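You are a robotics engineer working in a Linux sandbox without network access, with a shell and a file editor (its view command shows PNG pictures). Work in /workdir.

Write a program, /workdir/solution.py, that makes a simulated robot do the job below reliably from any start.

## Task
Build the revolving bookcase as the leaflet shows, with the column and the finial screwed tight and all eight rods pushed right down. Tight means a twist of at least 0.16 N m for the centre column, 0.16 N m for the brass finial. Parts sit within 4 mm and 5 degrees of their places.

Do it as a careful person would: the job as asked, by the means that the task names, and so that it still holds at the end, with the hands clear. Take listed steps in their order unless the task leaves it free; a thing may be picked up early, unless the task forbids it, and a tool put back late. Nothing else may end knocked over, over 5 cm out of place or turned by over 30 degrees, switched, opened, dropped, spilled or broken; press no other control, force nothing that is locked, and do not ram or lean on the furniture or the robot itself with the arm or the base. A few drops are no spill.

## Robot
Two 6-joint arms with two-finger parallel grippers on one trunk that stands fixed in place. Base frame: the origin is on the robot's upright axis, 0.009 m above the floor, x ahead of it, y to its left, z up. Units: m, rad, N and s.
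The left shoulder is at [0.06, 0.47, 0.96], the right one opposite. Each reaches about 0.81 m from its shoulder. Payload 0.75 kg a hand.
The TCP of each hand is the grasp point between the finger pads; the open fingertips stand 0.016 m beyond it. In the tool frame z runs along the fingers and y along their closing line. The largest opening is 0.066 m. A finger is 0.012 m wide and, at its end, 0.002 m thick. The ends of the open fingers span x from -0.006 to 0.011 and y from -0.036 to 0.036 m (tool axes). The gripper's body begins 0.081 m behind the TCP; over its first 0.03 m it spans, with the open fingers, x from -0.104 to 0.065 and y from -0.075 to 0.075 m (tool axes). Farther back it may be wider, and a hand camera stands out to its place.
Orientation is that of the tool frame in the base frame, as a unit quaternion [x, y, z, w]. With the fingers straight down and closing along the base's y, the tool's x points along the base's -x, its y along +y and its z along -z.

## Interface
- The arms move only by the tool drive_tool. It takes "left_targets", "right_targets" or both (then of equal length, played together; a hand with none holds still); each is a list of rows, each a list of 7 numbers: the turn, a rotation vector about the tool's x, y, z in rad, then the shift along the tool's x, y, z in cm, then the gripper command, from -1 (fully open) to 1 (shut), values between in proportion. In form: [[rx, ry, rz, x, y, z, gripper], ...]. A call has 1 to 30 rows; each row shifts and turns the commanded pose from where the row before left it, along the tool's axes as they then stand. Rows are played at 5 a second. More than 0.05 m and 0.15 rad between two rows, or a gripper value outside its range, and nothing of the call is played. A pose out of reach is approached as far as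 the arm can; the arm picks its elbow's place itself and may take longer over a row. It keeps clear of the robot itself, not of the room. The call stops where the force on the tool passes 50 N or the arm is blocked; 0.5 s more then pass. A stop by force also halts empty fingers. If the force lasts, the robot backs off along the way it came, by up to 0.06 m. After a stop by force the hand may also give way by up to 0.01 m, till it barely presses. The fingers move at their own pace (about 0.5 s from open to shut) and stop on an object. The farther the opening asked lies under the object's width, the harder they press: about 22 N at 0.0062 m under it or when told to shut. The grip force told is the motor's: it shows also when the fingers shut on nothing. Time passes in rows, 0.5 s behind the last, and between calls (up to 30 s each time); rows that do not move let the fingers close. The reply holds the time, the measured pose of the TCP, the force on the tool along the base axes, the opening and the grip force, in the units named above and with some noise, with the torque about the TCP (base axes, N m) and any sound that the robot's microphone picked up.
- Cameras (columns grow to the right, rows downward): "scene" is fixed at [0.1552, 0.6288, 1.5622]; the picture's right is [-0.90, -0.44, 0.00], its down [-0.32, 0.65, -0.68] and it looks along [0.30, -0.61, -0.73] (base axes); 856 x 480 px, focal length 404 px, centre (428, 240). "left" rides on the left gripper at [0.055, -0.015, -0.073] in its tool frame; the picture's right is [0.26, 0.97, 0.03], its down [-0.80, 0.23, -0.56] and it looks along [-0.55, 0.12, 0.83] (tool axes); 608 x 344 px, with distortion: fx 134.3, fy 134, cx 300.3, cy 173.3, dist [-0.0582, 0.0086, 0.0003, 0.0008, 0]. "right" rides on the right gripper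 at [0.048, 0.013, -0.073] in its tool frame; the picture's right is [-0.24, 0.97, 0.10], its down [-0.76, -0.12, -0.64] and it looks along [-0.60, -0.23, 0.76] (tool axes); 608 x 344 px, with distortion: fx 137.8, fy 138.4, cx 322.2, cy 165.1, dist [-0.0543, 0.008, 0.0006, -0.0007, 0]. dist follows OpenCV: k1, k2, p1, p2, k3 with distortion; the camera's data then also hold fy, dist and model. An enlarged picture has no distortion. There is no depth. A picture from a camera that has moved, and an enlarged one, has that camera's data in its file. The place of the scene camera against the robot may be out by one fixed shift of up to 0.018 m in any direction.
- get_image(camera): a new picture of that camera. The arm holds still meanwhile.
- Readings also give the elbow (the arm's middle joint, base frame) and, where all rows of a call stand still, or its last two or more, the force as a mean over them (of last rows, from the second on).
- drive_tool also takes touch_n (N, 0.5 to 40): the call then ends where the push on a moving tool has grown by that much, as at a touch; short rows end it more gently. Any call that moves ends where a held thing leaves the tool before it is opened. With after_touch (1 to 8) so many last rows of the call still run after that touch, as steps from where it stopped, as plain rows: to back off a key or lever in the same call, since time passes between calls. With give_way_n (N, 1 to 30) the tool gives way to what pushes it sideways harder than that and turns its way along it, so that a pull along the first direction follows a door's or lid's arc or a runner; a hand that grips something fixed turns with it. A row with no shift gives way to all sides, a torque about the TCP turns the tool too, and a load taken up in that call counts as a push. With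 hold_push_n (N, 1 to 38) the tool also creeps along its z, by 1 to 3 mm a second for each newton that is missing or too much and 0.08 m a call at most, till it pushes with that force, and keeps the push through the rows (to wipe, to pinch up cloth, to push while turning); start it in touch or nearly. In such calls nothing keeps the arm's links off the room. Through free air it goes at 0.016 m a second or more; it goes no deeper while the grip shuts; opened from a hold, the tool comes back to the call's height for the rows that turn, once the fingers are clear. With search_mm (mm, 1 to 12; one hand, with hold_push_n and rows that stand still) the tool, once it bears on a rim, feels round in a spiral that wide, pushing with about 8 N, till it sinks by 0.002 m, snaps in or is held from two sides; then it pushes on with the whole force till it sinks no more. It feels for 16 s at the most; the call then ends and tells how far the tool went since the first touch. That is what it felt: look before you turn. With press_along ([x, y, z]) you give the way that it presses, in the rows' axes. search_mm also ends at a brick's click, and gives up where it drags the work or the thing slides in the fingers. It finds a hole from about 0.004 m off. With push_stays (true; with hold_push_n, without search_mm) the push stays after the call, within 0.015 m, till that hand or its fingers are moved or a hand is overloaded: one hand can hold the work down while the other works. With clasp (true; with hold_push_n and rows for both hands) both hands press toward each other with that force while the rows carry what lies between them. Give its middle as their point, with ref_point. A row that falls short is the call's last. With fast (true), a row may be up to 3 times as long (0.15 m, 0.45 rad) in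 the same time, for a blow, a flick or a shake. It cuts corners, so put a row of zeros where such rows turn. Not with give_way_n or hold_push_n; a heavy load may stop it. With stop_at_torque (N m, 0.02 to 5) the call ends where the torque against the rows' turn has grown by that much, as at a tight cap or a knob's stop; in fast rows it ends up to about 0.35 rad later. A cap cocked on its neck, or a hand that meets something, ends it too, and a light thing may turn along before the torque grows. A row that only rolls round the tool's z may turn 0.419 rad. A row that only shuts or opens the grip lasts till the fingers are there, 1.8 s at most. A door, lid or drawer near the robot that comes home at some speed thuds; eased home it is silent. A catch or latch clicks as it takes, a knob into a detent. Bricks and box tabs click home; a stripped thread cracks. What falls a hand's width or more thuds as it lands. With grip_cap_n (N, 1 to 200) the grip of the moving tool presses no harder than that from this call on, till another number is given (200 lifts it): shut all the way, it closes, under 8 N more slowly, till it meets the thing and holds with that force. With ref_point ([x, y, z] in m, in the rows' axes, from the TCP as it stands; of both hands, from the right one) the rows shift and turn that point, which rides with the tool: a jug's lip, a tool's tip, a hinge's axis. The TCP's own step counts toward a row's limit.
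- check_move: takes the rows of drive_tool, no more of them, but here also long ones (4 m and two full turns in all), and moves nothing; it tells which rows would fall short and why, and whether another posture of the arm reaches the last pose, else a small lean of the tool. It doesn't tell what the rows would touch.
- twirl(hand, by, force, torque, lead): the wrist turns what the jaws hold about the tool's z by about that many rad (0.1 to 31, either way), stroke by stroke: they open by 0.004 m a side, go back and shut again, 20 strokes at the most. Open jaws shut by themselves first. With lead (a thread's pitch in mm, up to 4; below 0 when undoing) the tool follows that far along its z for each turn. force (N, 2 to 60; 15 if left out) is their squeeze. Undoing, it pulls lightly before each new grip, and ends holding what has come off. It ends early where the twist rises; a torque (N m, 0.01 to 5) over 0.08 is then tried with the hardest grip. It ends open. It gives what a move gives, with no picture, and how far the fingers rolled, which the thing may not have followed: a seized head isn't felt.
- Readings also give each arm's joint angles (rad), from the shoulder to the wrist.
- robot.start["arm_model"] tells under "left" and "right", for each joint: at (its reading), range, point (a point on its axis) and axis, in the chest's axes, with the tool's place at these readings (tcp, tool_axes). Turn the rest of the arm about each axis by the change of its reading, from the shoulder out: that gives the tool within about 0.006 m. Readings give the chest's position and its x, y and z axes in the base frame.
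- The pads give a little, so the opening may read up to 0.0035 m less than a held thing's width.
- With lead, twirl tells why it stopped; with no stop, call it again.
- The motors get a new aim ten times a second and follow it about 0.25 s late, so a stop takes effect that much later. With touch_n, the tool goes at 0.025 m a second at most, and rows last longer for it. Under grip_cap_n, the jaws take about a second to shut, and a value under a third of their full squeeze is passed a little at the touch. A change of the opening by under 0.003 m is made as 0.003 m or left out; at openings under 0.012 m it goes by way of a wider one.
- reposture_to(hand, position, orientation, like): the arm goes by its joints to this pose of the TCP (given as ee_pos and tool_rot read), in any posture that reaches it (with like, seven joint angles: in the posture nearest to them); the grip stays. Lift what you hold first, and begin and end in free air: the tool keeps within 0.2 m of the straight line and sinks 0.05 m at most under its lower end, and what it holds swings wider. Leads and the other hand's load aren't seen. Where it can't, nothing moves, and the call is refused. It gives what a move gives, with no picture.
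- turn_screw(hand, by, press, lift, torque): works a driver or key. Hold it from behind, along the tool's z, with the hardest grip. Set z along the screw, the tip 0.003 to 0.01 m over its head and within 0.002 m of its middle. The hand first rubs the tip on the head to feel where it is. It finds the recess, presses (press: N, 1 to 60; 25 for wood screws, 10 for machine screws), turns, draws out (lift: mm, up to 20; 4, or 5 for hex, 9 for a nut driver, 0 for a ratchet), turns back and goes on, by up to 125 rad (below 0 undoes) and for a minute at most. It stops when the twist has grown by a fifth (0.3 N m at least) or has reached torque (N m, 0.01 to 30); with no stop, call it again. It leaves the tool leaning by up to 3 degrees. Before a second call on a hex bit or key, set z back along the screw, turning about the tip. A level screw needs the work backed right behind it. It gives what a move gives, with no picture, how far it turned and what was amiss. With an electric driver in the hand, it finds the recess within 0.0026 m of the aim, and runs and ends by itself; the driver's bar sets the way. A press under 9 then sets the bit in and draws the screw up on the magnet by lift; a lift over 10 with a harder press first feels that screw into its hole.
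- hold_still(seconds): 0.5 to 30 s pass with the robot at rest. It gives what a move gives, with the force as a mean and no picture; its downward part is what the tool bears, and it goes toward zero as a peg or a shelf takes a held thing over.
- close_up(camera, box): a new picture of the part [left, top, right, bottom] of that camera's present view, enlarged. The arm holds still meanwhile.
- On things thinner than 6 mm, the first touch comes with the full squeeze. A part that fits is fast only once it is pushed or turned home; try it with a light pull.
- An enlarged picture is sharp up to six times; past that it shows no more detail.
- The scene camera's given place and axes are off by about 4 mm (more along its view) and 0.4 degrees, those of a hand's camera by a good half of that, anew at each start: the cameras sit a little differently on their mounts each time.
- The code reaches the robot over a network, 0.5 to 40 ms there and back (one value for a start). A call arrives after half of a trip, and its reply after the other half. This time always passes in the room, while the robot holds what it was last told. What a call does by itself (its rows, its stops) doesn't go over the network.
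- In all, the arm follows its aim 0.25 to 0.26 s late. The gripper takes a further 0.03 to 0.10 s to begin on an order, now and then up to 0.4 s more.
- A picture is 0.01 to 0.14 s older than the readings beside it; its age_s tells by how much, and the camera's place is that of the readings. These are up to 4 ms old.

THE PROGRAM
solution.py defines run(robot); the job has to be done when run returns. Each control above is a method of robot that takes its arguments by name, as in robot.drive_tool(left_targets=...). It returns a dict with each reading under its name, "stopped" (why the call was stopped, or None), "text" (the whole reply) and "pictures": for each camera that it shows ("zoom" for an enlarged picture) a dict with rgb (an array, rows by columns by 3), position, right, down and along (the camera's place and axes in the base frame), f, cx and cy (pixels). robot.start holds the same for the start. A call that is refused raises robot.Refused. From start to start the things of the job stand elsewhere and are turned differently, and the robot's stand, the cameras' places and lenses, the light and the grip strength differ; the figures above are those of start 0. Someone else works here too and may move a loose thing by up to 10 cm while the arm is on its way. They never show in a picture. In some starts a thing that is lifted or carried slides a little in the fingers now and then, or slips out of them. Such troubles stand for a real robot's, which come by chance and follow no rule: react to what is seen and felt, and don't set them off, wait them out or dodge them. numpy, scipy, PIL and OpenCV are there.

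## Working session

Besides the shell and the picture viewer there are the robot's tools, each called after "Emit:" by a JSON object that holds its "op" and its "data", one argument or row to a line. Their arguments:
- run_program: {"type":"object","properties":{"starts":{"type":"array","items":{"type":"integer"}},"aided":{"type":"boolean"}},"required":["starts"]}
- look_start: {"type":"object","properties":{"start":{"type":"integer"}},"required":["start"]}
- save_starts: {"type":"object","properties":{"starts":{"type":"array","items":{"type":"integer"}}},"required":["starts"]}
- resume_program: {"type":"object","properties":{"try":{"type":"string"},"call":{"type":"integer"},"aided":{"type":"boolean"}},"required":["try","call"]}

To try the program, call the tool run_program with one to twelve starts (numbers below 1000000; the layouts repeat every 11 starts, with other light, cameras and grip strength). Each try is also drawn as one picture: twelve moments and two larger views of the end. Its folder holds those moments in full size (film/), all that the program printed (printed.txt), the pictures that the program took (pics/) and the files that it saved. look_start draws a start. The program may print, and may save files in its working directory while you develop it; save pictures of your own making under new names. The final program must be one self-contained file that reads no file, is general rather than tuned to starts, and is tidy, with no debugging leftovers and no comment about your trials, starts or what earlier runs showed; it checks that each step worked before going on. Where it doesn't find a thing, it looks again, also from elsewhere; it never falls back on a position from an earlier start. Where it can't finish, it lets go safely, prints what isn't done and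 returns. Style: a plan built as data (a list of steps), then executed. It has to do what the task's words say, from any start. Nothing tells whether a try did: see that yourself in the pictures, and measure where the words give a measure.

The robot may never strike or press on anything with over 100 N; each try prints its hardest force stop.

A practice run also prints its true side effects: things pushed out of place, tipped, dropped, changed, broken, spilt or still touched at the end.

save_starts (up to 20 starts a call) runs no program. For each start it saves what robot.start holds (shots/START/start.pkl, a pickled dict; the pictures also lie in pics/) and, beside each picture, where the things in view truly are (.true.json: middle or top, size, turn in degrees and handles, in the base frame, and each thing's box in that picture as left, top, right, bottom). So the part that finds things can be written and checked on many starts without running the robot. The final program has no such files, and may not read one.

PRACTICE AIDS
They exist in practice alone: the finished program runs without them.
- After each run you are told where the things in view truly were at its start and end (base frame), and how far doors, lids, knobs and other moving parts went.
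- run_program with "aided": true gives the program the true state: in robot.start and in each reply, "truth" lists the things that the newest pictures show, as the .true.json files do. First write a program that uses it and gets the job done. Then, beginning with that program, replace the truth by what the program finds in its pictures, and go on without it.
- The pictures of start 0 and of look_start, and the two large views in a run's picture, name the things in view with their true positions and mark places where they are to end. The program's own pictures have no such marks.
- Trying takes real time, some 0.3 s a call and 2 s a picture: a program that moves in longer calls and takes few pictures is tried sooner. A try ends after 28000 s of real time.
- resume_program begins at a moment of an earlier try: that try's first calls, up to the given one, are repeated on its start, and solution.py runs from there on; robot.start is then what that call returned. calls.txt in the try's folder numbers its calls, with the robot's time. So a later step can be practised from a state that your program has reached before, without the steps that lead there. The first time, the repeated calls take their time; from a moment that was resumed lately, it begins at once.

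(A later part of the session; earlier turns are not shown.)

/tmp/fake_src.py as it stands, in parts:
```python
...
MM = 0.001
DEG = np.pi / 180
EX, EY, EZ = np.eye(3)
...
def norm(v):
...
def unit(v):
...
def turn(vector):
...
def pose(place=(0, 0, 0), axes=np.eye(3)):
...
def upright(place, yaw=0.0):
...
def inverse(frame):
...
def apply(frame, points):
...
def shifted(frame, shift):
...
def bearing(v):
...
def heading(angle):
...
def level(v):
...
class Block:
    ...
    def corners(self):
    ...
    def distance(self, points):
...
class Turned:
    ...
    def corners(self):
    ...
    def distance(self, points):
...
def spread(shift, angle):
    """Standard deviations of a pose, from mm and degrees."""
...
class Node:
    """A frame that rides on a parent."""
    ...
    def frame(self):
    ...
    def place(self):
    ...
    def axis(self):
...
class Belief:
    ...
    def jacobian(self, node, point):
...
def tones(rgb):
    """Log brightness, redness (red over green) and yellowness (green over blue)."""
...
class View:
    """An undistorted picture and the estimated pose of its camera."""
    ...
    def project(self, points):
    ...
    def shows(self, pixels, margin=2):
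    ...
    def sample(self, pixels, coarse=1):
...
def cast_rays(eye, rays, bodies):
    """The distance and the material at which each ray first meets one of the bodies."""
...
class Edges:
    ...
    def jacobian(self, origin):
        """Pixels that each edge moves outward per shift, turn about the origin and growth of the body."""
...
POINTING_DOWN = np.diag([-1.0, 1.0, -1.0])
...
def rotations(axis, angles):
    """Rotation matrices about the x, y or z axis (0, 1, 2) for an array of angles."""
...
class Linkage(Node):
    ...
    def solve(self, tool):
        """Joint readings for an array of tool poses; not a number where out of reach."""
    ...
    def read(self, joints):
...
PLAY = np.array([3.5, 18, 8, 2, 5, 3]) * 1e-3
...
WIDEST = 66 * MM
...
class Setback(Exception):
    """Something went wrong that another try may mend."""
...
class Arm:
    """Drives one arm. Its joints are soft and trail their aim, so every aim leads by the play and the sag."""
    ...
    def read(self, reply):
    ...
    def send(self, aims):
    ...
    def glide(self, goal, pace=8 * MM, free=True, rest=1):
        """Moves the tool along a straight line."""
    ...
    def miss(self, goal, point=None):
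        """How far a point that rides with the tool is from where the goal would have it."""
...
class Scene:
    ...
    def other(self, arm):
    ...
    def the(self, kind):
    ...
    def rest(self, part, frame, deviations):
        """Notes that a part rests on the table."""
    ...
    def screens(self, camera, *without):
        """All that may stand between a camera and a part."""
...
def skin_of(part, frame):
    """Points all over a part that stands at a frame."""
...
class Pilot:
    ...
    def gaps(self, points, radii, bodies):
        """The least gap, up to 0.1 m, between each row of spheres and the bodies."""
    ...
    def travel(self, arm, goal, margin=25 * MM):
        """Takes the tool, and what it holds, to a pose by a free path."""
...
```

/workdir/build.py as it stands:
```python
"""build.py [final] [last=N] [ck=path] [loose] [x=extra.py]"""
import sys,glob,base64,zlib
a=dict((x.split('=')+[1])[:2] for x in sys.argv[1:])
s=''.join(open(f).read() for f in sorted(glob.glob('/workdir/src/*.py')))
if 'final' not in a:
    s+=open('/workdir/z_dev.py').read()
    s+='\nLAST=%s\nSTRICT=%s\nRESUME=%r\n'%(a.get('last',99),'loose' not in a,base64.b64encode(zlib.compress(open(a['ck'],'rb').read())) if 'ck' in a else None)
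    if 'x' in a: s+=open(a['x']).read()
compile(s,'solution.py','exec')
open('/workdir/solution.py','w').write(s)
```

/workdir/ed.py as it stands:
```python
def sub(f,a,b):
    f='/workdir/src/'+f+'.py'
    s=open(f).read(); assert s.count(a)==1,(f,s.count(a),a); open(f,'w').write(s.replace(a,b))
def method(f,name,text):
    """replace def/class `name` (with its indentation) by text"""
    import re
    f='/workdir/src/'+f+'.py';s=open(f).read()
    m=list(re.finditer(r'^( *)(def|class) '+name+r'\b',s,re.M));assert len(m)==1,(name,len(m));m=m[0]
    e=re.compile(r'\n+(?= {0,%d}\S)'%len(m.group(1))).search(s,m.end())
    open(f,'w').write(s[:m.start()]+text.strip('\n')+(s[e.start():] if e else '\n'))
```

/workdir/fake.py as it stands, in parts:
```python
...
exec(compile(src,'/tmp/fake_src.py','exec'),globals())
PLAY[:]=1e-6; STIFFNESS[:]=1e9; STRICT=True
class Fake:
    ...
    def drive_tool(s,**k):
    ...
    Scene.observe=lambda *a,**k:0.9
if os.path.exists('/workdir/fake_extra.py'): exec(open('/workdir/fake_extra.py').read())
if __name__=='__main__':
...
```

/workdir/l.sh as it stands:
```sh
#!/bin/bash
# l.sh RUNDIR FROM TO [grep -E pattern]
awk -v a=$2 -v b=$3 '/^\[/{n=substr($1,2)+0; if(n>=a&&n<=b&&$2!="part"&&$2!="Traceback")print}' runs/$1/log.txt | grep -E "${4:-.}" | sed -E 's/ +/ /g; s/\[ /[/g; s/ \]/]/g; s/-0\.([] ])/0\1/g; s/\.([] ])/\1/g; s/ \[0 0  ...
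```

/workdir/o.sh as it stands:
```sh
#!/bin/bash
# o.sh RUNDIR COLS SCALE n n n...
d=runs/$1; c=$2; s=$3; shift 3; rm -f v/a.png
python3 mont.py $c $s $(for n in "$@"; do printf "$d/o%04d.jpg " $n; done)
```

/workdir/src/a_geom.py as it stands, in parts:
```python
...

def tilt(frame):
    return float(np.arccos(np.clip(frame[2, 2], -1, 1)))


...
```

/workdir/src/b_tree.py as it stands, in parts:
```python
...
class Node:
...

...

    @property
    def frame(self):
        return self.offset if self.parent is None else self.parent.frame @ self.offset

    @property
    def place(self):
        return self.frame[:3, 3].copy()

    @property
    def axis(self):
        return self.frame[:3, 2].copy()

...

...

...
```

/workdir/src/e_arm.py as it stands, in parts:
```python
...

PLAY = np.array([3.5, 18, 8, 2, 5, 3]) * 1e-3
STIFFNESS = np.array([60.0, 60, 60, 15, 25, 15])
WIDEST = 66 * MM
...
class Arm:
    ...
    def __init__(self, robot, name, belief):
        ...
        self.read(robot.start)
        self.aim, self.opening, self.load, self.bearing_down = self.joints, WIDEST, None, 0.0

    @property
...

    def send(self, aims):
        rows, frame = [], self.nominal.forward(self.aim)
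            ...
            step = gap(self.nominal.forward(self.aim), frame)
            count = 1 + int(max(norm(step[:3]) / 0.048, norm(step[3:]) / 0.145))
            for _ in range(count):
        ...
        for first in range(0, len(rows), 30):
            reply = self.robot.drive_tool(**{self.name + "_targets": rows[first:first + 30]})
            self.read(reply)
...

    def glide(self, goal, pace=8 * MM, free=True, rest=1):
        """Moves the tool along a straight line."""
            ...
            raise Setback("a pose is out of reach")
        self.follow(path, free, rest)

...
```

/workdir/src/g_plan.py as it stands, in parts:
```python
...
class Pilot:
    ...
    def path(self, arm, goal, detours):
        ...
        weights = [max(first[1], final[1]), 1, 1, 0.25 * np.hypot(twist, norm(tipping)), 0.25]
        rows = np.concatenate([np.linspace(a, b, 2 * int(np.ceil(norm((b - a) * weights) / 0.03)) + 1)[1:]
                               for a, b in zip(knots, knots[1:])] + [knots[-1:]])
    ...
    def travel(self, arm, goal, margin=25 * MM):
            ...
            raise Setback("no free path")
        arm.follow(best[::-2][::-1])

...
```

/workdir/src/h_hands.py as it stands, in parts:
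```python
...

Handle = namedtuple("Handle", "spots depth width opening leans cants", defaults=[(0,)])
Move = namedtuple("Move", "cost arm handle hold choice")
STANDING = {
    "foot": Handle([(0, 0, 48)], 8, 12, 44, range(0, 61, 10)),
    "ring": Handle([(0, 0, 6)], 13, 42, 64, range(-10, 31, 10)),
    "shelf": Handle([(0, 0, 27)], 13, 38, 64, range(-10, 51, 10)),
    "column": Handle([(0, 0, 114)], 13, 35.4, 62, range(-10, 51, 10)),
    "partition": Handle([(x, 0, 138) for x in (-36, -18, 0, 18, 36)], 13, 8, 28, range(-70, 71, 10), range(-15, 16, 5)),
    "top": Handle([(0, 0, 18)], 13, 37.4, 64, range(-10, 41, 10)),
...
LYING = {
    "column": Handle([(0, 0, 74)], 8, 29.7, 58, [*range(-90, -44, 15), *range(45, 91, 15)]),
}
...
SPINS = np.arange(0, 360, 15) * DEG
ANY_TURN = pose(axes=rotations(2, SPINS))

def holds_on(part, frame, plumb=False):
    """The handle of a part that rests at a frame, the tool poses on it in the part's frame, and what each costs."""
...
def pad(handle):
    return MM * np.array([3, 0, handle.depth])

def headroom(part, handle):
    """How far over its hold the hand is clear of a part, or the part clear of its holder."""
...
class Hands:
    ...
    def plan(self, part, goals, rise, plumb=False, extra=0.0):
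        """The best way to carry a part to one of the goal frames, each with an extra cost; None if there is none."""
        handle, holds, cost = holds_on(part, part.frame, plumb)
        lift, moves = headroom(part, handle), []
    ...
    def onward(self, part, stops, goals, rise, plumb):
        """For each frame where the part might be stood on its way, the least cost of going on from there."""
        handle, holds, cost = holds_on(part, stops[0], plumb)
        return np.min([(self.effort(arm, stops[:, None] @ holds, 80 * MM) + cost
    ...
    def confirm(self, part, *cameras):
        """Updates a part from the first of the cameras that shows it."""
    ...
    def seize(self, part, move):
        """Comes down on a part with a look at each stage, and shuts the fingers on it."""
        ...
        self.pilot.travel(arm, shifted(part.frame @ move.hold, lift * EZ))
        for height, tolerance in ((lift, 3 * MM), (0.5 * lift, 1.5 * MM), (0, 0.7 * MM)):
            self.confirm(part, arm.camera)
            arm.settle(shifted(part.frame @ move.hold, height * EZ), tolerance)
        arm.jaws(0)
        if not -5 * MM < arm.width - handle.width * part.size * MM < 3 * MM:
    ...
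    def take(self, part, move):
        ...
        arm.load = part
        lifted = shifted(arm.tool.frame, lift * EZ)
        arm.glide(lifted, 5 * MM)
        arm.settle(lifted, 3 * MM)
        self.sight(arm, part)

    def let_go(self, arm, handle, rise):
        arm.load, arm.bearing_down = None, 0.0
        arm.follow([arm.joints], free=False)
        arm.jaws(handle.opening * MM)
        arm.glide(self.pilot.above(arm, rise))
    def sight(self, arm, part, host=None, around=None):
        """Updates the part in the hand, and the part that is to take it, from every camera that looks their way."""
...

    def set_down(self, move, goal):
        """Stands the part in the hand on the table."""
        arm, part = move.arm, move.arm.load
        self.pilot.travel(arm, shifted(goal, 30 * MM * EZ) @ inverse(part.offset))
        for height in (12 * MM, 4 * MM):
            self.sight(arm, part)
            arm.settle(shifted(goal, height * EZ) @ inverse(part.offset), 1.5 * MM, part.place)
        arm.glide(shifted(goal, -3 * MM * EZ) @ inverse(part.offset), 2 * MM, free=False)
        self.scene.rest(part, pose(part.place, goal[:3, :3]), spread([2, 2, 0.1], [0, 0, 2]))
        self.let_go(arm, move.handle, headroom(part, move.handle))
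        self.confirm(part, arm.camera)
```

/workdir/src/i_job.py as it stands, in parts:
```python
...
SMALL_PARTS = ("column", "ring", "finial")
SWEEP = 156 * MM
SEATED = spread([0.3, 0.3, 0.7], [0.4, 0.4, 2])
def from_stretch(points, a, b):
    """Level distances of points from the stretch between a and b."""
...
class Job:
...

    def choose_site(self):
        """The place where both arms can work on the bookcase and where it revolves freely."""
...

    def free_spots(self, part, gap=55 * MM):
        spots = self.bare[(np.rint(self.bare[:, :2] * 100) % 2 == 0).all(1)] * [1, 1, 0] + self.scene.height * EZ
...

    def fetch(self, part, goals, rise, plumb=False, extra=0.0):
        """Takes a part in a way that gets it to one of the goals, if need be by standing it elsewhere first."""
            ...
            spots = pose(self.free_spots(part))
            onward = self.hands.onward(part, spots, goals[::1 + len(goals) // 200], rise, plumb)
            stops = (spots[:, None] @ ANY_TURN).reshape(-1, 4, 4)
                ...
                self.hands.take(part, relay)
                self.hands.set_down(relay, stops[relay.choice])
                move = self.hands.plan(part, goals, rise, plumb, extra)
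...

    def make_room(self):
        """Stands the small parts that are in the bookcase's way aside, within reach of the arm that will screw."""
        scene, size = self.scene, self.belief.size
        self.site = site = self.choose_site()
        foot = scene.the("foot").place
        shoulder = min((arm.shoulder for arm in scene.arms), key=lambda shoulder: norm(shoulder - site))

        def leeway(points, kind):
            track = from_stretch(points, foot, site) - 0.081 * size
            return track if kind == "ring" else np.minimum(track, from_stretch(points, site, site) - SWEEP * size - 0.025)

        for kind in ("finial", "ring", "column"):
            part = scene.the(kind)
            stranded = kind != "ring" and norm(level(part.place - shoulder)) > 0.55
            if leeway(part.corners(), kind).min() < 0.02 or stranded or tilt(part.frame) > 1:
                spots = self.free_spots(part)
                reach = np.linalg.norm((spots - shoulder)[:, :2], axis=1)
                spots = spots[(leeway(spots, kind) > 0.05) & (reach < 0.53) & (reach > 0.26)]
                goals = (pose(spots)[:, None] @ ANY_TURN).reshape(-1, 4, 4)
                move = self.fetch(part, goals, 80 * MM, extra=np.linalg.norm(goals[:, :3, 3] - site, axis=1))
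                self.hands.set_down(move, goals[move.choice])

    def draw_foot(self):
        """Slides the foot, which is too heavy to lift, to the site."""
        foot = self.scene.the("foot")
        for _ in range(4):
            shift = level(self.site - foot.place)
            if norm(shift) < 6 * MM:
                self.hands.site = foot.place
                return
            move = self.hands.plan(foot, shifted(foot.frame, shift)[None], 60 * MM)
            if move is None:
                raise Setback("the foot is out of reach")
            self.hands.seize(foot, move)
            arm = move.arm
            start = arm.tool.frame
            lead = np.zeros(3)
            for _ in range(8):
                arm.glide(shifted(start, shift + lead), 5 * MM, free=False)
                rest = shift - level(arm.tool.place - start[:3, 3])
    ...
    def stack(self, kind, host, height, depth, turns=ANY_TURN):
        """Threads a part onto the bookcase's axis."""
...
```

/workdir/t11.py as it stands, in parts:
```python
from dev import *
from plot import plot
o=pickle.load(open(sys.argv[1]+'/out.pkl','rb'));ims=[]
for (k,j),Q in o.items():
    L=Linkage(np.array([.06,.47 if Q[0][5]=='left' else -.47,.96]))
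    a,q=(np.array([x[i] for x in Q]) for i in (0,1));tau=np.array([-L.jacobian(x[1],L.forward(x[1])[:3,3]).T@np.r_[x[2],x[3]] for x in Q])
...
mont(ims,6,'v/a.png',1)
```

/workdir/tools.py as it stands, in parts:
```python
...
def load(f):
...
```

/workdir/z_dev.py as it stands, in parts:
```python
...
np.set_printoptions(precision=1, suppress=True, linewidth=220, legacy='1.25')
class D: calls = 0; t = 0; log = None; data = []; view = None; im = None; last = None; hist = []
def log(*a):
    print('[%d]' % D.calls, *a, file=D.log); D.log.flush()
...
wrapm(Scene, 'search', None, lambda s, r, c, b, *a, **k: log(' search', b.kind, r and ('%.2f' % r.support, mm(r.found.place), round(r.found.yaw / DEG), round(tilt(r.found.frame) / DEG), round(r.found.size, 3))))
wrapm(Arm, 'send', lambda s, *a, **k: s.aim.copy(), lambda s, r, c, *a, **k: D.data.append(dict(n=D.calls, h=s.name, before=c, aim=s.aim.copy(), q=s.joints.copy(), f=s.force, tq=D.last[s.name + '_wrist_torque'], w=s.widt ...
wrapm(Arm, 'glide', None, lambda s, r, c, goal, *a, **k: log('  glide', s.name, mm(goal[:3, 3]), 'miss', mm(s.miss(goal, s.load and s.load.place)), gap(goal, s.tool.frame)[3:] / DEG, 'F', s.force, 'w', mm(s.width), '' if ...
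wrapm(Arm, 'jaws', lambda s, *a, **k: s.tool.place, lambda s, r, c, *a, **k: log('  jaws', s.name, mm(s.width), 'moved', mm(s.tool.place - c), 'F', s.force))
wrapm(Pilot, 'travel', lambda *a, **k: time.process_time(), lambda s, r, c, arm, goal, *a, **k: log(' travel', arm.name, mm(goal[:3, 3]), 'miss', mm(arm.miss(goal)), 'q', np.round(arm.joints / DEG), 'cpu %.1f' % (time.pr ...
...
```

```bash
cd /workdir && rm v/a.png; python3 t11.py runs/017_start8; ./l.sh 017_start8 400 900 | grep -E "plan|jaws|obs|SETB" | head -30
```

```text
[409] plan shelf [342.4 267.8 738.4] 1 ('left', .0, 'dir', array([0., 0., -100]), array([2.6, -1.5, 40]), 'to', array([342.4, 267.8, 738.4])) cpu .0
[411] obs left shelf .96 (.96 n287 s1.0) [-.1 0 0]
[413] obs left shelf .97 (.97 n281 s1.0) [-.1 0 0]
[415] obs left shelf .93 (.93 n303 s1.5) [-.1 0 0]
[422] jaws left 37.7 moved [.9 -1 -.1] F [1.6 -1 -.7]
[425] obs left shelf .93 (.93 n235 s.9) [0 -.2 -.3] [-.3 -.7 -.1]
[426] obs scene shelf .86 (.86 n688 s1.3) [-.2 .2 .2] [-.1 0 0]
[577] obs left shelf .92 (.92 n236 s.4) [0 -.1 0]
[578] obs scene shelf .86 (.86 n689 s.6) [-.1 0 0]
[580] obs left shelf .92 (.92 n236 s.2)
[581] obs scene shelf .86 (.86 n687 s.4)
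[583] obs left shelf .92 (.92 n236 s.2) [0 .1 0]
[584] obs scene shelf .88 (.88 n682 s.7) [.1 0 0]
[590] jaws left 63.8 moved F [.6 -.6 -.6]
[592] obs left shelf .95 (.95 n288 s.4) [.3 .1 0] [0 0 -.2]
[592] plan top [323.4 -319.2 738.4] 1 ('right', .06, 'dir', array([-15., -9., -98]), array([4.5, 2.6, 30.3]), 'to', array([323.4, -319.2, 738.4])) cpu .0
[595] obs right top .98 (.98 n201 s1.9) [.1 0 -.5]
[597] obs right top .99 (.99 n200 s.8)
[601] obs right top .98 (.98 n207 s1.0)
[605] jaws right 37.7 moved [.3 .1 -.1] F [-2.7 -.7 .8]
[608] obs right top .93 (.93 n179 s1.1) [.2 .5 -.2] [0 -.1 -.1]
[609] obs scene top .82 (.82 n314 s.6)
[760] obs right top .92 (.92 n179 s.5)
[761] obs scene top .88 (.88 n293 s.8) [-.1 -.1 0]
[763] obs right top .93 (.93 n179 s.3)
[764] obs scene top .87 (.87 n293 s.6) [-.1 0 0]
[766] obs right top .93 (.93 n179 s.3)
[767] obs scene top .87 (.87 n277 s.7)
[772] jaws right 63.8 moved [-.4 -.3 -.5] F [-.6 -.5 1.1]
[774] obs right top .98 (.98 n196 s.1) [0 .1 0]
```

View /workdir/v/a.png

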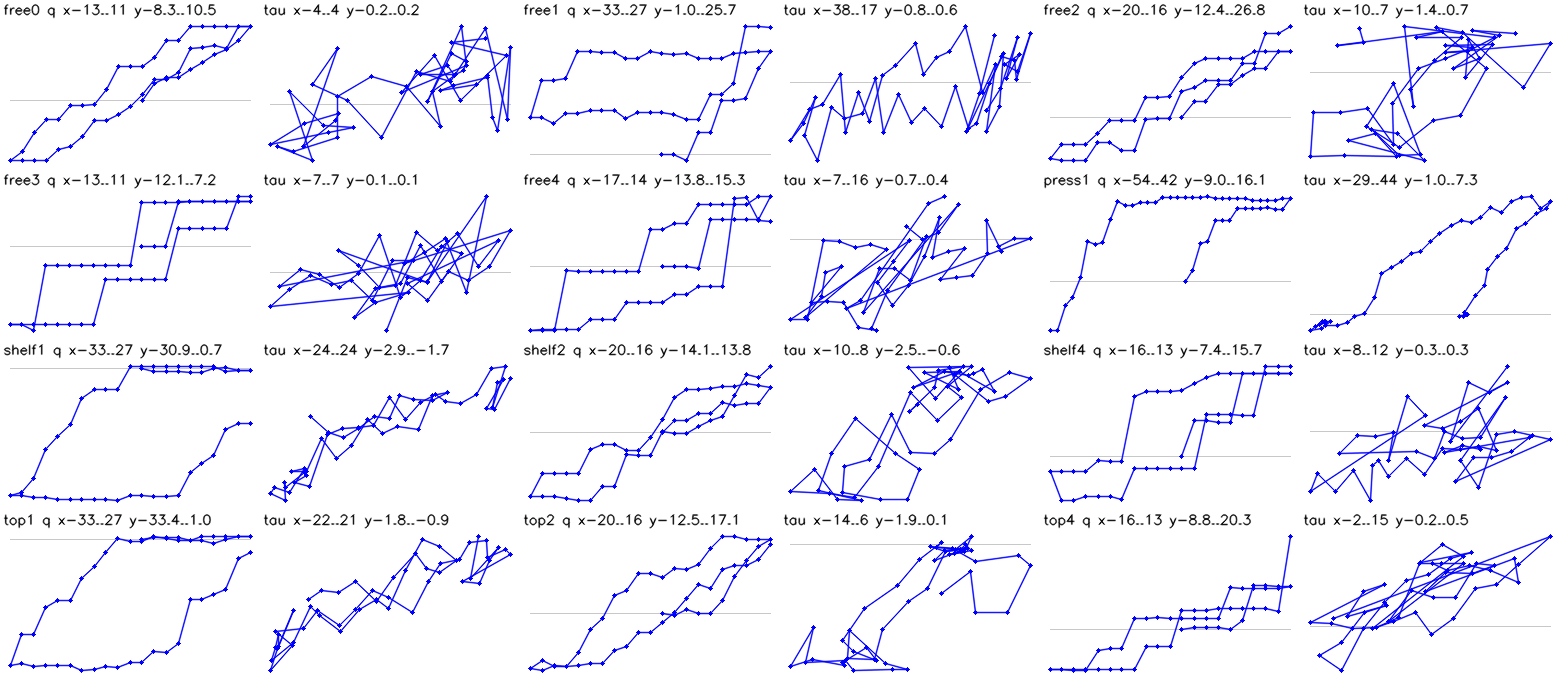

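```bash
cd /workdir
python3 - <<'EOF'
from ed import *
method('f_scene','bare_table','''
    def bare_table(self):
        """Points, 2 cm apart, well within the plain and unbroken surface on which the parts lie."""
        grid = np.stack(np.meshgrid(np.arange(0.17, 0.72, 0.004), np.arange(-0.8, 0.8, 0.004), [self.height]), -1)[:, :, 0]
        points, eye, shape = grid.reshape(-1, 3), self.camera.place, grid.shape[:2]
        view = self.view(self.camera, points[::37])
        tone = np.stack(tones(cv2.GaussianBlur(view.sample(view.project(grid)), (0, 0), 0.8)), -1)

        def grown(mask, cells):
            return cv2.dilate(mask.astype(np.uint8), cv2.getStructuringElement(cv2.MORPH_ELLIPSE, (2 * cells + 1,) * 2)) > 0

        def within(outline):
            hull = ConvexHull(outline[:, :2]).equations
            return (grid[..., :2] @ hull[:, :2].T + hull[:, 2]).max(-1) < 0

        amid = within(np.concatenate([part.corners() for part in self.parts]))
        hidden = grown(np.isfinite(cast_rays(eye, unit(points - eye), self.screens(self.camera))[0]).reshape(shape), 3)
        plain = (np.abs(tone - np.median(tone[amid & ~hidden], 0)) < [0.6, 0.1, 0.12]).all(-1) & view.shows(view.project(grid))
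        smooth = (cv2.morphologyEx(tone, cv2.MORPH_GRADIENT, np.ones((3, 3))) < [0.13, 0.05, 0.06]).all(-1)
        patches = cv2.connectedComponents((~grown(hidden | ~plain | ~smooth, 2)).astype(np.uint8), connectivity=4)[1]
        surface = grown(np.isin(patches, patches[~grown(~amid, 5)]) & (patches > 0), 2)
        known = within(grid[surface | amid]) & (surface | amid | plain & ~hidden | grown(hidden, 2) & grown(amid, 8))
        return grid[::5, ::5][~grown(~known, 7)[::5, ::5]]
''')
EOF
cat >> t8.py <<'EOF'
    v=View(out[0]['pic'],job.scene.camera);im=np.clip(v.rgb,0,255).astype(np.uint8)[:,:,::-1].copy()
    for p in v.project(job.bare): cv2.circle(im,tuple(map(int,p)),1,(0,255,0),-1)
    cv2.imwrite(f'/workdir/v/b{n}.png',cv2.resize(im,(720,420)))
EOF
python3 t8.py 0 1 2 3 4 >/dev/null & python3 t8.py 5 7 8 9 10 >/dev/null; wait; cd v; python3 -c "
import cv2,numpy as np
I=[cv2.resize(cv2.imread(f'b{n}.png'),(500,290),interpolation=cv2.INTER_AREA) for n in (0,1,2,3,4,5,7,8,9,10)];I+=[I[0]*0]*2
cv2.imwrite('a.png',np.vstack([np.hstack(I[i:i+3]) for i in (0,3,6,9)]))"
```

```text
(no output)
```

View /workdir/v/a.png

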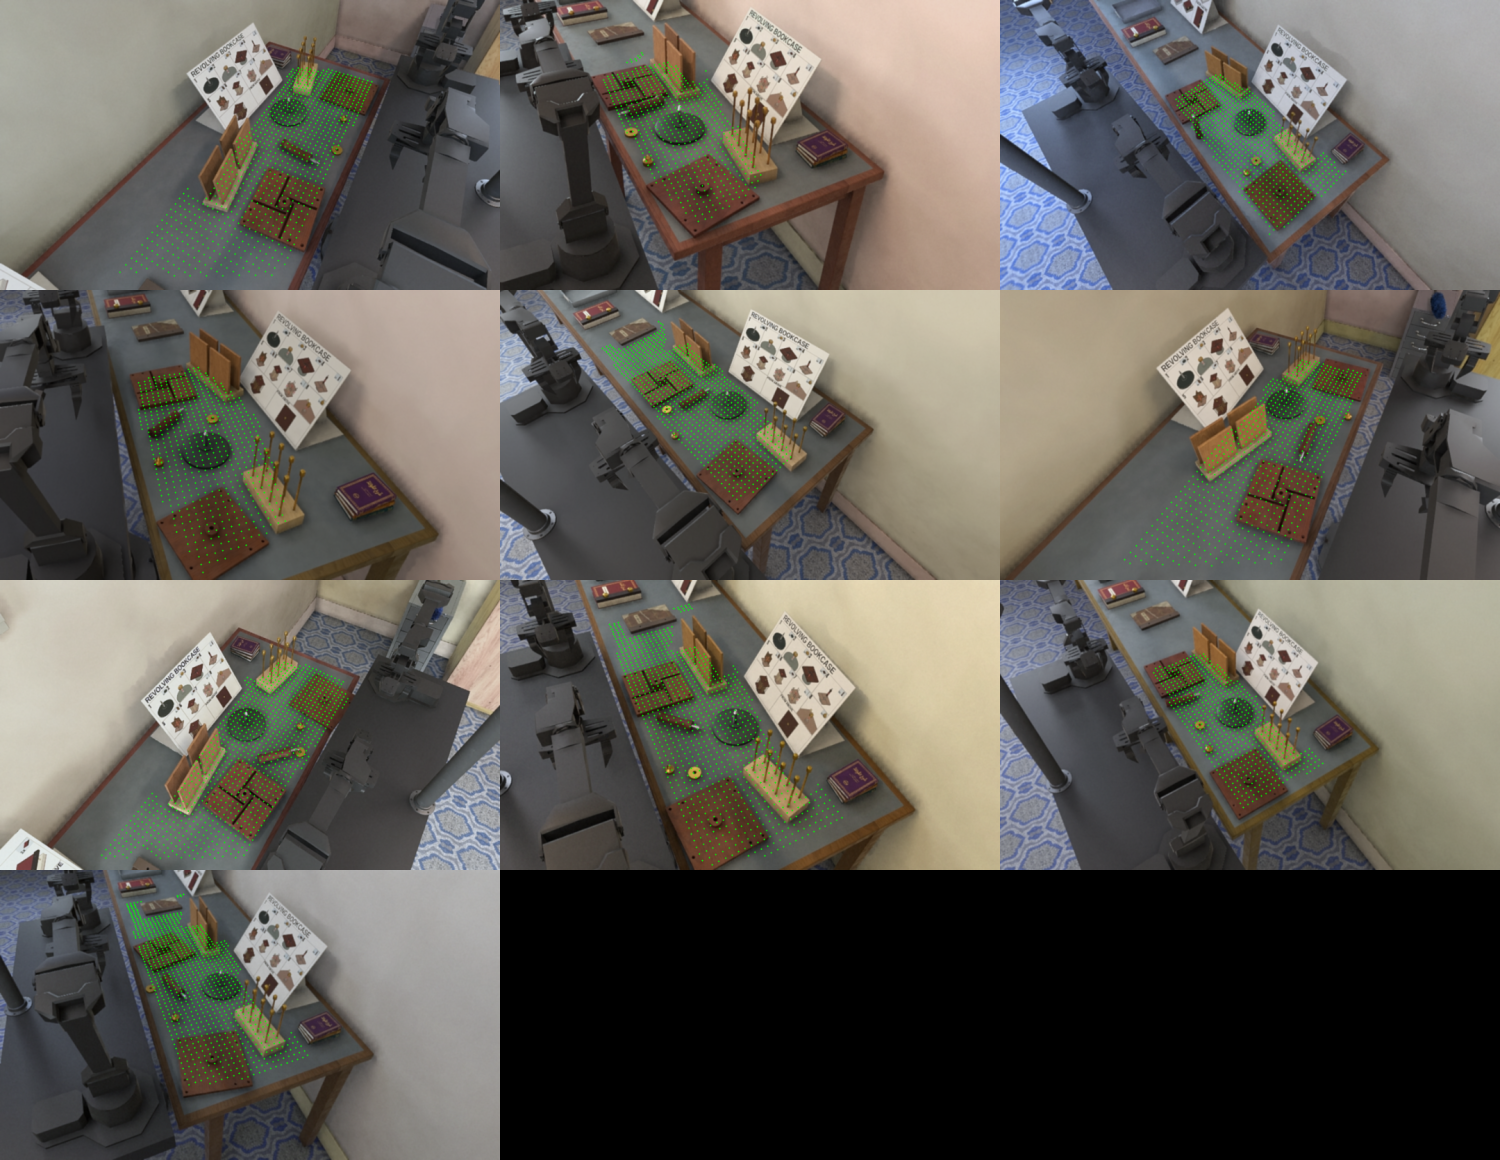

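```bash
cd /workdir && python3 - <<'EOF'
from ed import *
sub('f_scene','''        patches = cv2.connectedComponents((~grown(hidden | ~plain | ~smooth, 2)).astype(np.uint8), connectivity=4)[1]
        surface = grown(np.isin(patches, patches[~grown(~amid, 5)]) & (patches > 0), 2)
''','''        patches = cv2.connectedComponents((~grown(hidden | ~plain | ~smooth, 2)).astype(np.uint8), connectivity=4)[1]
        wide = np.isin(patches, patches[~grown(patches == 0, 9)])
        surface = grown(np.isin(patches, patches[~grown(~amid, 5) | grown(amid, 14) & wide]) & (patches > 0), 2)
''')
sub('e_arm','''PLAY = np.array([3.5, 18, 8, 2, 5, 3]) * 1e-3
STIFFNESS = np.array([60.0, 60, 60, 15, 25, 15])''','''PLAY = np.array([2.7, 19, 6, 2, 4, 3.5]) * 1e-3
STIFFNESS = np.array([200.0, 300, 230, 80, 100, 20])''')
sub('e_arm','''        self.aim, self.opening, self.load, self.bearing_down = self.joints, WIDEST, None, 0.0
''','''        self.aim, self.opening, self.load = self.joints, WIDEST, None
''')
method('e_arm','strain','''
    @property
    def levers(self):
        """How the tool shifts for each joint's turn."""
        return self.linkage.jacobian(self.joints, self.tool.place)[:3]

    @property
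    def push(self):
        """The force with which the tool bears down, as the shoulder feels it."""
        return self.levers[:, 1] @ self.force / self.levers[2, 1]
''')
method('e_arm','follow','''
    def follow(self, path, trust=0.6, stride=6 * MM):
        """Passes through rows of joints. Where they come to rest tells, as far as trusted, where the aim really lies."""
        firm = np.maximum(1 - 3e-3 / PLAY, 0)
        lead = np.clip((self.aim - self.joints) / PLAY, -firm, firm)
        start, before, aims = self.joints, self.joints, []
        for joints in path:
            moving = np.abs(joints - before) > 0.5e-3
            lead, before = np.where(moving, np.sign(joints - before), lead), np.where(moving, joints, before)
            aims += [start + lead * PLAY] * (not aims) + [joints + lead * PLAY]
        self.send(aims + aims[-1:] * 2, stride)
        slack = np.where((self.joints - start) * lead > 1.5e-3, lead, np.clip((self.aim - self.joints) / PLAY, -1, 1))
        self.aim = self.aim + trust * (self.joints + slack * PLAY - self.aim)
''')
sub('e_arm','def send(self, aims):','def send(self, aims, stride=6 * MM, **options):')
sub('e_arm','count = 1 + int(max(norm(step[:3]) / 0.048, norm(step[3:]) / 0.145))','count = 1 + int(max(norm(step[:3]) / stride, norm(step[3:]) / 0.145))')
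sub('e_arm','''            reply = self.robot.drive_tool(**{self.name + "_targets": rows[first:first + 30]})''','''            reply = self.robot.drive_tool(**{self.name + "_targets": rows[first:first + 30]}, **options)''')
sub('e_arm','def glide(self, goal, pace=8 * MM, free=True, rest=1):','def glide(self, goal, pace=5 * MM, free=True):')
sub('e_arm','self.follow(path, free, rest)','self.follow(path, 0.6 * free)')
method('e_arm','settle','''
    def settle(self, goal, tolerance=2 * MM, rider=None):
        """Glides to a pose in free air and corrects until the tool, or a node that rides on it, is there."""
        calm = self.push
        for attempt in range(6):
            self.glide(goal)
            if self.push > calm + 12:
                self.ease()
                raise Setback("the hand came down on something")
            if norm(self.miss(goal, rider and rider.place) * [1, 1, 0.5]) < tolerance * (1 + 0.15 * attempt):
                return

    def trim(self, rider, target, drop=0.0, tolerance=0.35 * MM):
        """Leaves the wrist still and lines a rider up so that the shoulder alone drops it onto the target."""
        for attempt in range(14):
            levers = self.linkage.jacobian(self.joints, rider.place)[:3, :3]
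            turns = np.linalg.solve(levers, target + drop * levers[:, 1] / levers[2, 1] - rider.place)
            errors = np.abs(turns) * np.linalg.norm(levers - np.outer(levers[:, 1], levers[2] / levers[2, 1]), axis=0)
            wanted = errors > tolerance * (1 + 0.08 * attempt)
            rise = rider.place[2] + wanted[2] * turns[2] * levers[2, 2] - target[2] - drop
            wanted[1], turns[1] = abs(rise) > 1.5 * MM + 0.2 * drop, -rise / levers[2, 1]
            if not wanted.any():
                return
            self.follow([self.joints + np.r_[turns * wanted, 0, 0, 0]])

    def sink(self, goal, force=8.0, swinging=False):
        """Goes down to a pose in short stages, or by the shoulder alone to its height; tells whether nothing stopped it."""
        calm, height = self.push, self.tool.place[2]
        while self.tool.place[2] > goal[2, 3] + 0.5 * MM:
            give = self.levers[2, 1] ** 2 / STIFFNESS[1]
            if self.push > calm + force or self.tool.place[2] - height > 12 * MM + 1.5 * force * give:
                return False
            height -= np.clip(self.tool.place[2] - goal[2, 3], 3 * give, 10 * give)
            if swinging:
                self.follow([self.joints + np.eye(6)[1] * (height - self.tool.place[2]) / self.levers[2, 1]], 0, 2 * MM)
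            else:
                self.glide(shifted(goal, (height - goal[2, 3]) * EZ), 3 * MM, free=False)
        return True

    def ease(self):
        """Takes all strain off the joints."""
        self.send([self.joints] * 2)
''')
sub('g_plan','arm.follow(best[::-2][::-1])','arm.follow(best, 0.9, 40 * MM)')
sub('g_plan','2 * int(np.ceil(norm((b - a) * weights) / 0.03)) + 1','int(np.ceil(norm((b - a) * weights) / 0.018)) + 1')
method('h_hands','holds_on','''
def holds_on(part, frame, liking=None):
    """The handle of a part that rests at a frame, the tool poses on it in the part's frame, and what each costs."""
    lying = tilt(frame) > 1
    handle = (LYING if lying else STANDING)[part.kind]
    spins = [bearing(-frame[2, :3])] if lying else [0, np.pi] if part.kind == "partition" else SPINS
    spot, spin, lean, cant = (grid.ravel() for grid in np.meshgrid(
        range(len(handle.spots)), spins, np.array(handle.leans) * DEG, np.array(handle.cants) * DEG))
    axes = rotations(2, spin + np.pi * (lying & (lean < 0))) @ rotations(1, -lean) @ rotations(0, cant) @ POINTING_DOWN
    spots = np.array(handle.spots)[spot] * part.size * MM
    cost = 0.8 * lean ** 2 + 40 * cant ** 2 + 600 * spots[:, 0] ** 2
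    return handle, pose(spots - axes @ pad(handle), axes), cost + (liking(axes) if liking else 0)


def plumb(axes):
    """Allows only holds along the part's axis."""
    return np.where(axes[:, 2, 2] < -0.999, 0, np.inf)
''')
sub('h_hands','return MM * np.array([3, 0, handle.depth])','return MM * np.array([handle.pad[0], 0, handle.pad[1]])')
sub('h_hands','"spots depth width','"spots pad width')
import re
s=open('src/h_hands.py').read()
for k,p in (('foot','(2, 6)'),('ring','(3, 13)'),('shelf','(3, 13)'),('partition','(3, 13)'),('top','(3, 13)'),('rod','(3, 12)'),('finial','(1, 13)')):
    s=re.sub(r'("%s": Handle\(\[.*?\]), \d+,'%k,r'\1, %s,'%p,s)
s=s.replace('114)], 13,','114)], (1, 13),').replace('74)], 8,','74)], (3, 8),')
s=s.replace('rise, plumb=False','rise, liking=None').replace('part.frame, plumb)','part.frame, liking)').replace('rise, plumb)','rise, liking)').replace('stops[0], plumb)','stops[0], liking)')
open('src/h_hands.py','w').write(s)
s=open('src/i_job.py').read().replace('plumb=False','liking=None').replace('plumb','liking');open('src/i_job.py','w').write(s)
sub('h_hands','''        for height, tolerance in ((lift, 3 * MM), (0.5 * lift, 1.5 * MM), (0, 0.7 * MM)):
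            self.confirm(part, arm.camera)
            arm.settle(shifted(part.frame @ move.hold, height * EZ), tolerance)
''','''        for height, tolerance in ((0.7 * lift, 4 * MM), (4 * MM, 2.5 * MM)):
            self.confirm(part, arm.camera)
            arm.settle(shifted(part.frame @ move.hold, height * EZ), tolerance)
        self.confirm(part, arm.camera)
        arm.trim(Node(pose(pad(handle)), arm.tool), apply(part.frame @ move.hold, pad(handle)), tolerance=0.7 * MM)
''')
sub('h_hands','''        lifted = shifted(arm.tool.frame, lift * EZ)
        arm.glide(lifted, 5 * MM)
        arm.settle(lifted, 3 * MM)
''','''        arm.settle(shifted(arm.tool.frame, lift * EZ), 4 * MM)
''')
sub('h_hands','''        arm.load, arm.bearing_down = None, 0.0
        arm.follow([arm.joints], free=False)
''','''        arm.load = None
        arm.ease()
''')
method('h_hands','lower','''
    def lower(self, arm, goal, depth, aside=np.zeros(3), slack=2.5 * MM):
        """Lowers the part in the hand to the goal node, which it begins to enter at the given height over it."""
        part, host = arm.load, goal.parent

        def tool_at(offset):
            return shifted(goal.frame, offset) @ inverse(part.offset)

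        self.pilot.travel(arm, tool_at(aside + (depth + 22 * MM) * EZ))
        self.sight(arm, part, host)
        arm.settle(tool_at(aside + (depth + 14 * MM) * EZ), 3 * MM, part)
        height = depth
        for attempt in range(12):
            nudge = 0.5 * MM * np.sqrt(max(attempt - 1, 0)) * heading(2.4 * attempt)
            arm.settle(tool_at(nudge + (height + 6 * MM) * EZ), 1.5 * MM, part)
            self.sight(arm, part, host)
            arm.trim(part, goal.place + nudge + height * EZ, 6 * MM)
            if arm.sink(tool_at((height - 2.5 * MM) * EZ), swinging=True):
                arm.sink(tool_at(nudge - 3 * MM * EZ))
            arm.ease()
            self.sight(arm, part)
            height = part.place[2] - goal.place[2]
            if height < slack:
                return
        raise Setback(f"the {part.kind} does not go down")
''')
method('h_hands','set_down','''
    def set_down(self, move, goal):
        """Stands the part in the hand on the table, and lets go once the table bears it."""
        arm, part = move.arm, move.arm.load
        self.pilot.travel(arm, shifted(goal, 35 * MM * EZ) @ inverse(part.offset))
        self.sight(arm, part)
        arm.settle(shifted(goal, 8 * MM * EZ) @ inverse(part.offset), 3 * MM, part)
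        if arm.sink(shifted(goal, -6 * MM * EZ) @ inverse(part.offset), 5.0):
            raise Setback(f"nothing bears the {part.kind} here")
        self.scene.rest(part, pose(part.place, goal[:3, :3]), spread([2, 2, 0.1], [0, 0, 2]))
        self.let_go(arm, move.handle, headroom(part, move.handle))
        self.confirm(part, arm.camera)
''')
method('i_job','choose_site','''
    def choose_site(self, arm):
        """Where the bookcase revolves freely, both arms reach it and the given one gets right over its axis."""
        scene, sweep = self.scene, SWEEP * self.belief.size
        sites = np.stack(np.meshgrid(np.arange(0.19 + sweep, 0.5, 0.004), np.arange(-0.2, 0.2, 0.004), [scene.height]), -1).reshape(-1, 3)
        cost = 30 * np.maximum(away(sites, arm.shoulder) - 0.522, 0) + away(sites, scene.other(arm).shoulder)
        for kind, radius, weight in (("rack", sweep + 0.015, 30), ("stand", sweep + 0.015, 30), ("top", 0.1, 60), ("top", sweep + 0.01, 3)):
            cost += weight * np.maximum(radius - scene.the(kind).distance(sites), 0)
        return sites[cost.argmin()]
''')
sub('a_geom','def tilt(','''def away(points, place):
    return np.linalg.norm((points - place)[..., :2], axis=-1)


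def tilt(''')
method('i_job','free_spots','''
    def free_spots(self, part):
        """Where a part can stand on the table, clear of the others."""
        spots = self.bare * [1, 1, 0] + self.scene.height * EZ
        if part.kind in SMALL_PARTS:
            points, gap = np.outer([0, 0.04], EZ), 55 * MM
        else:
            points, gap = skin_of(part, part.frame) - part.place, 15 * MM
        room = self.pilot.gaps(spots[:, None] + points, 0, [other for other in self.scene.parts if other is not part])
        return spots[(room > gap) & (spots[:, 0] + points[:, 0].min() - gap > 0.19)]
''')
method('i_job','make_room','''
    def make_room(self):
        """Stands aside what is in the bookcase's way. What is screwed on goes to the arm that has more room for it."""
        scene, size = self.scene, self.belief.size
        spots = self.free_spots(scene.the("column"))
        arm = max(scene.arms, key=lambda arm: (away(spots, arm.shoulder) < 0.45).sum())
        self.site = site = self.choose_site(arm)

        def leeway(points, kind):
            track = from_stretch(points, scene.the("foot").place, site) - 0.081 * size
            return np.minimum(track, away(points, site) - SWEEP * size - 0.025) if kind in SCREWED else track

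        for kind in ("shelf", "column", "finial", "ring"):
            part = scene.the(kind)
            stranded = kind in SCREWED and away(part.place, arm.shoulder) > 0.55
            if leeway(skin_of(part, part.frame), kind).min() < 0.012 or stranded or tilt(part.frame) > 1:
                spots, stance = self.free_spots(part), upright(np.zeros(3), part.yaw)
                reach = np.min([away(spots, one.shoulder) for one in ([arm] if kind in SCREWED else scene.arms)], axis=0)
                spots = spots[(leeway(spots[:, None] + skin_of(part, stance), kind).min(1) > 0.025) & (reach < 0.53) & (reach > 0.26)]
                goals = (pose(spots)[:, None] @ (ANY_TURN if kind in SMALL_PARTS else stance)).reshape(-1, 4, 4)
                move = self.fetch(part, goals, 80 * MM, extra=2 * away(goals[:, :3, 3], part.place))
                self.hands.set_down(move, goals[move.choice])
''')
sub('i_job','SWEEP = 156','SCREWED = ("column", "finial")\nSWEEP = 156')
method('i_job','draw_foot','''
    def draw_foot(self):
        """Slides the foot, which is too heavy to lift, to the site; one finger pushes on the spindle."""
        foot = self.scene.the("foot")
        for _ in range(5):
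            shift = level(self.site - foot.place)
            if norm(shift) < 7 * MM:
                self.hands.site = foot.place
                return
            across = foot.frame[:3, :3].T @ np.cross(EZ, unit(shift))
            move = self.hands.plan(foot, shifted(foot.frame, shift)[None], 60 * MM, lambda axes: 8 * (axes[:, :, 1] @ across) ** 2)
            if move is None:
                raise Setback("the foot is out of reach")
            self.hands.seize(foot, move)
            self.hands.drag(foot, move, shift)
        raise Setback("the foot does not come")
''')
sub('h_hands','    def let_go(','''    def drag(self, part, move, shift):
        """Slides a seized part over the table, leading it by as much as it takes."""
        arm, lead, done = move.arm, np.zeros(3), np.zeros(3)
        start, origin = arm.tool.frame, part.frame
        for _ in range(20):
            stage = done + unit(shift - done) * min(norm(shift - done), 25 * MM)
            goal = arm.linkage.solve(shifted(start, stage + lead + 1 * MM * EZ))
            if norm(shift - done) < 3 * MM or norm(lead) > 45 * MM or not np.isfinite(goal).all():
                break
            arm.send([goal + np.sign(goal - arm.joints) * PLAY] * 2, 4 * MM)
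            done = arm.tool.place - start[:3, 3]
            lead += (stage - done) * [0.6, 0.6, 0.3]
            done = level(done)
            self.scene.rest(part, shifted(origin, done), spread([5, 5, 0.1], 0))
        self.let_go(arm, move.handle, 70 * MM)
        self.confirm(part, arm.camera)

    def let_go(''')
s=open('z_dev.py').read().replace(', push=s.bearing_down','').replace("wrapm(Arm, 'jaws'","""wrapm(Arm, 'trim', lambda *a, **k: D.calls, lambda s, r, c, rider, target, *a, **k: log('  trim', D.calls - c, 'off', mm(rider.place - target)))
wrapm(Arm, 'sink', lambda s, *a, **k: (setattr(D, 'quiet', []), s.push), lambda s, r, c, goal, *a, **k: (log('  sink', r, k, 'miss', mm(s.miss(goal, s.load and s.load.place)), 'push %.0f' % c[1], [round(x) for x in D.quiet], 'F', s.force), setattr(D, 'quiet', None)))
wrapm(Arm, 'follow', None, lambda s, *a, **k: D.quiet is not None and D.quiet.append(s.push))
wrapm(Arm, 'jaws'""").replace("**k: log('  glide'","**k: D.quiet is None and log('  glide'").replace("hist = []\ndef","hist = []; quiet = None\ndef")
open('z_dev.py','w').write(s)
open('fake_extra.py','w').write('''
_sink=Arm.sink
def _fs(s,goal,force=8,swinging=False):
    _sink(s,goal if swinging else shifted(goal,3*MM*EZ),force,swinging);return swinging
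Arm.sink=_fs
''')
EOF
python3 t8.py 0 1 2 3 4 >/dev/null & python3 t8.py 5 7 8 9 10 >/dev/null; wait; python3 fake.py ck/s*/ck0000.pkl; for n in 0 2 7 9; do grep -h " plan" /tmp/fake/s$n/log.txt | sed -E "s/array//g; s/'dir.*'to',//; s/ +/ /g; s/\[[0-9]+\] plan//; s/cpu.*//" | tr '\n' ';'; echo; done; python3 build.py
```

```text
Still running in the background as job /tmp/bash_jobs.1000/a4f240d76f2f (pid 3282).
```

```bash
kill -- -$(cat /tmp/bash_jobs.1000/a4f240d76f2f/pid); cat /tmp/bash_jobs.1000/a4f240d76f2f/stdout; tail -3 /tmp/fake/s0/log.txt | cut -c1-200; ls -la /tmp/fake/s0/log.txt
```

```text
[7]   glide left [391.   69.3 811.2] miss [ 0.  0. -0.] [0. 0. 0.] F [0. 0. 0.] w 28.3 
[9]  travel left [358.1 442.1 842.7] miss [-0. -0.  0.] q [  2.  42.  91. -12. 107. -10.] cpu 0.1
[10]   glide left [358.1 442.1 815.7] miss [-0. -0.  0.] [-0.  0.  0.] F [0. 0. 0.] w 28.3 
-rw-r--r-- 1 agent agent 830 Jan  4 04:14 /tmp/fake/s0/log.txt
```

```bash
cd /workdir && sed -i 's/ STIFFNESS\[:\]=1e9;//' fake.py; cat > plans.sh <<'EOF'
for n in "$@"; do grep -h " plan" $n | sed -E "s/array//g; s/'dir.*'to',//; s/ +/ /g; s/\[[0-9]+\] plan//; s/cpu.*//; s/([0-9]{2})\.[0-9]?/\1/g; s/[(),']//g" | tr '\n' ';'; echo; done
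EOF
chmod +x plans.sh; timeout 200 python3 fake.py ck/s*/ck0000.pkl; ./plans.sh /tmp/fake/s{0,2,7}/log.txt; python3 build.py
```

```text
ck/s0/ck0000.pkl ok 113 cpu 2 [338.8  32.  735.8]
ck/s1/ck0000.pkl ok 110 cpu 2 [352.7  40.  738.8]
ck/s10/ck0000.pkl ok 126 cpu 2 [340.1  32.  737.1]
ck/s2/ck0000.pkl ok 132 cpu 4 [339.2  32.  737.5]
ck/s3/ck0000.pkl ok 101 cpu 1 [335.8  28.  737.1]
ck/s4/ck0000.pkl ok 99 cpu 1 [338.5  32.  736.8]
ck/s5/ck0000.pkl ok 140 cpu 3 [340.5  32.  736.5]
ck/s7/ck0000.pkl ok 116 cpu 4 [351.3  40.  738.1]
ck/s8/ck0000.pkl ok 99 cpu 1 [346.4  36.  736.6]
ck/s9/ck0000.pkl ok 113 cpu 3 [341.9  32.  738.3]
 column [462 57 752] 1776 left 2.06 [350  440  735] ; finial [ 295 -168 735] 1416 left 3.38 [570  440  735] ; ring [268 -10 735] 1728 right 1.49 [270  -80  735] ; foot [ 518 -104 735] 1 right 0.16 [338 32  735] ; ring [270 -80 735] 24 right 0.92 [339 31 758] ; shelf [347 271 735] 24 left 0.0 [339 31 768] ;
 shelf [402 171 737] 136 left 0.14 [410  240  737] ; column [306 -27 737] 2352 left 0.91 [430  400  737] ; finial [ 348 -317 737] 1896 None ; finial [ 348 -317 737] 6984 right 1.15 [330  -20  737] ; finial [330 -20 737] 1896 left 2.63 [550  380  737] ; foot [ 534 -126 737] 1 right 0.12 [339 32  737] ; ring [ 415 -303 737] 24 right 0.95 [340 31  760] ; shelf [410 240 737] 24 left 0.0 [340 31  770] ;
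 column [394 127 756] 1752 left 1.79 [350  460  738] ; finial [ 326 -106 738] 1296 left 2.7 [430  460  738] ; ring [270 4.4 738] 1560 right 1.4 [250  -60  738] ; foot [531 5.8 738] 1 right 0.61 [351 40  738] ; ring [250 -60 738] 24 left 0.91 [351 40  762] ; shelf [358 285 738] 24 left 0.0 [351 40  773] ;
```

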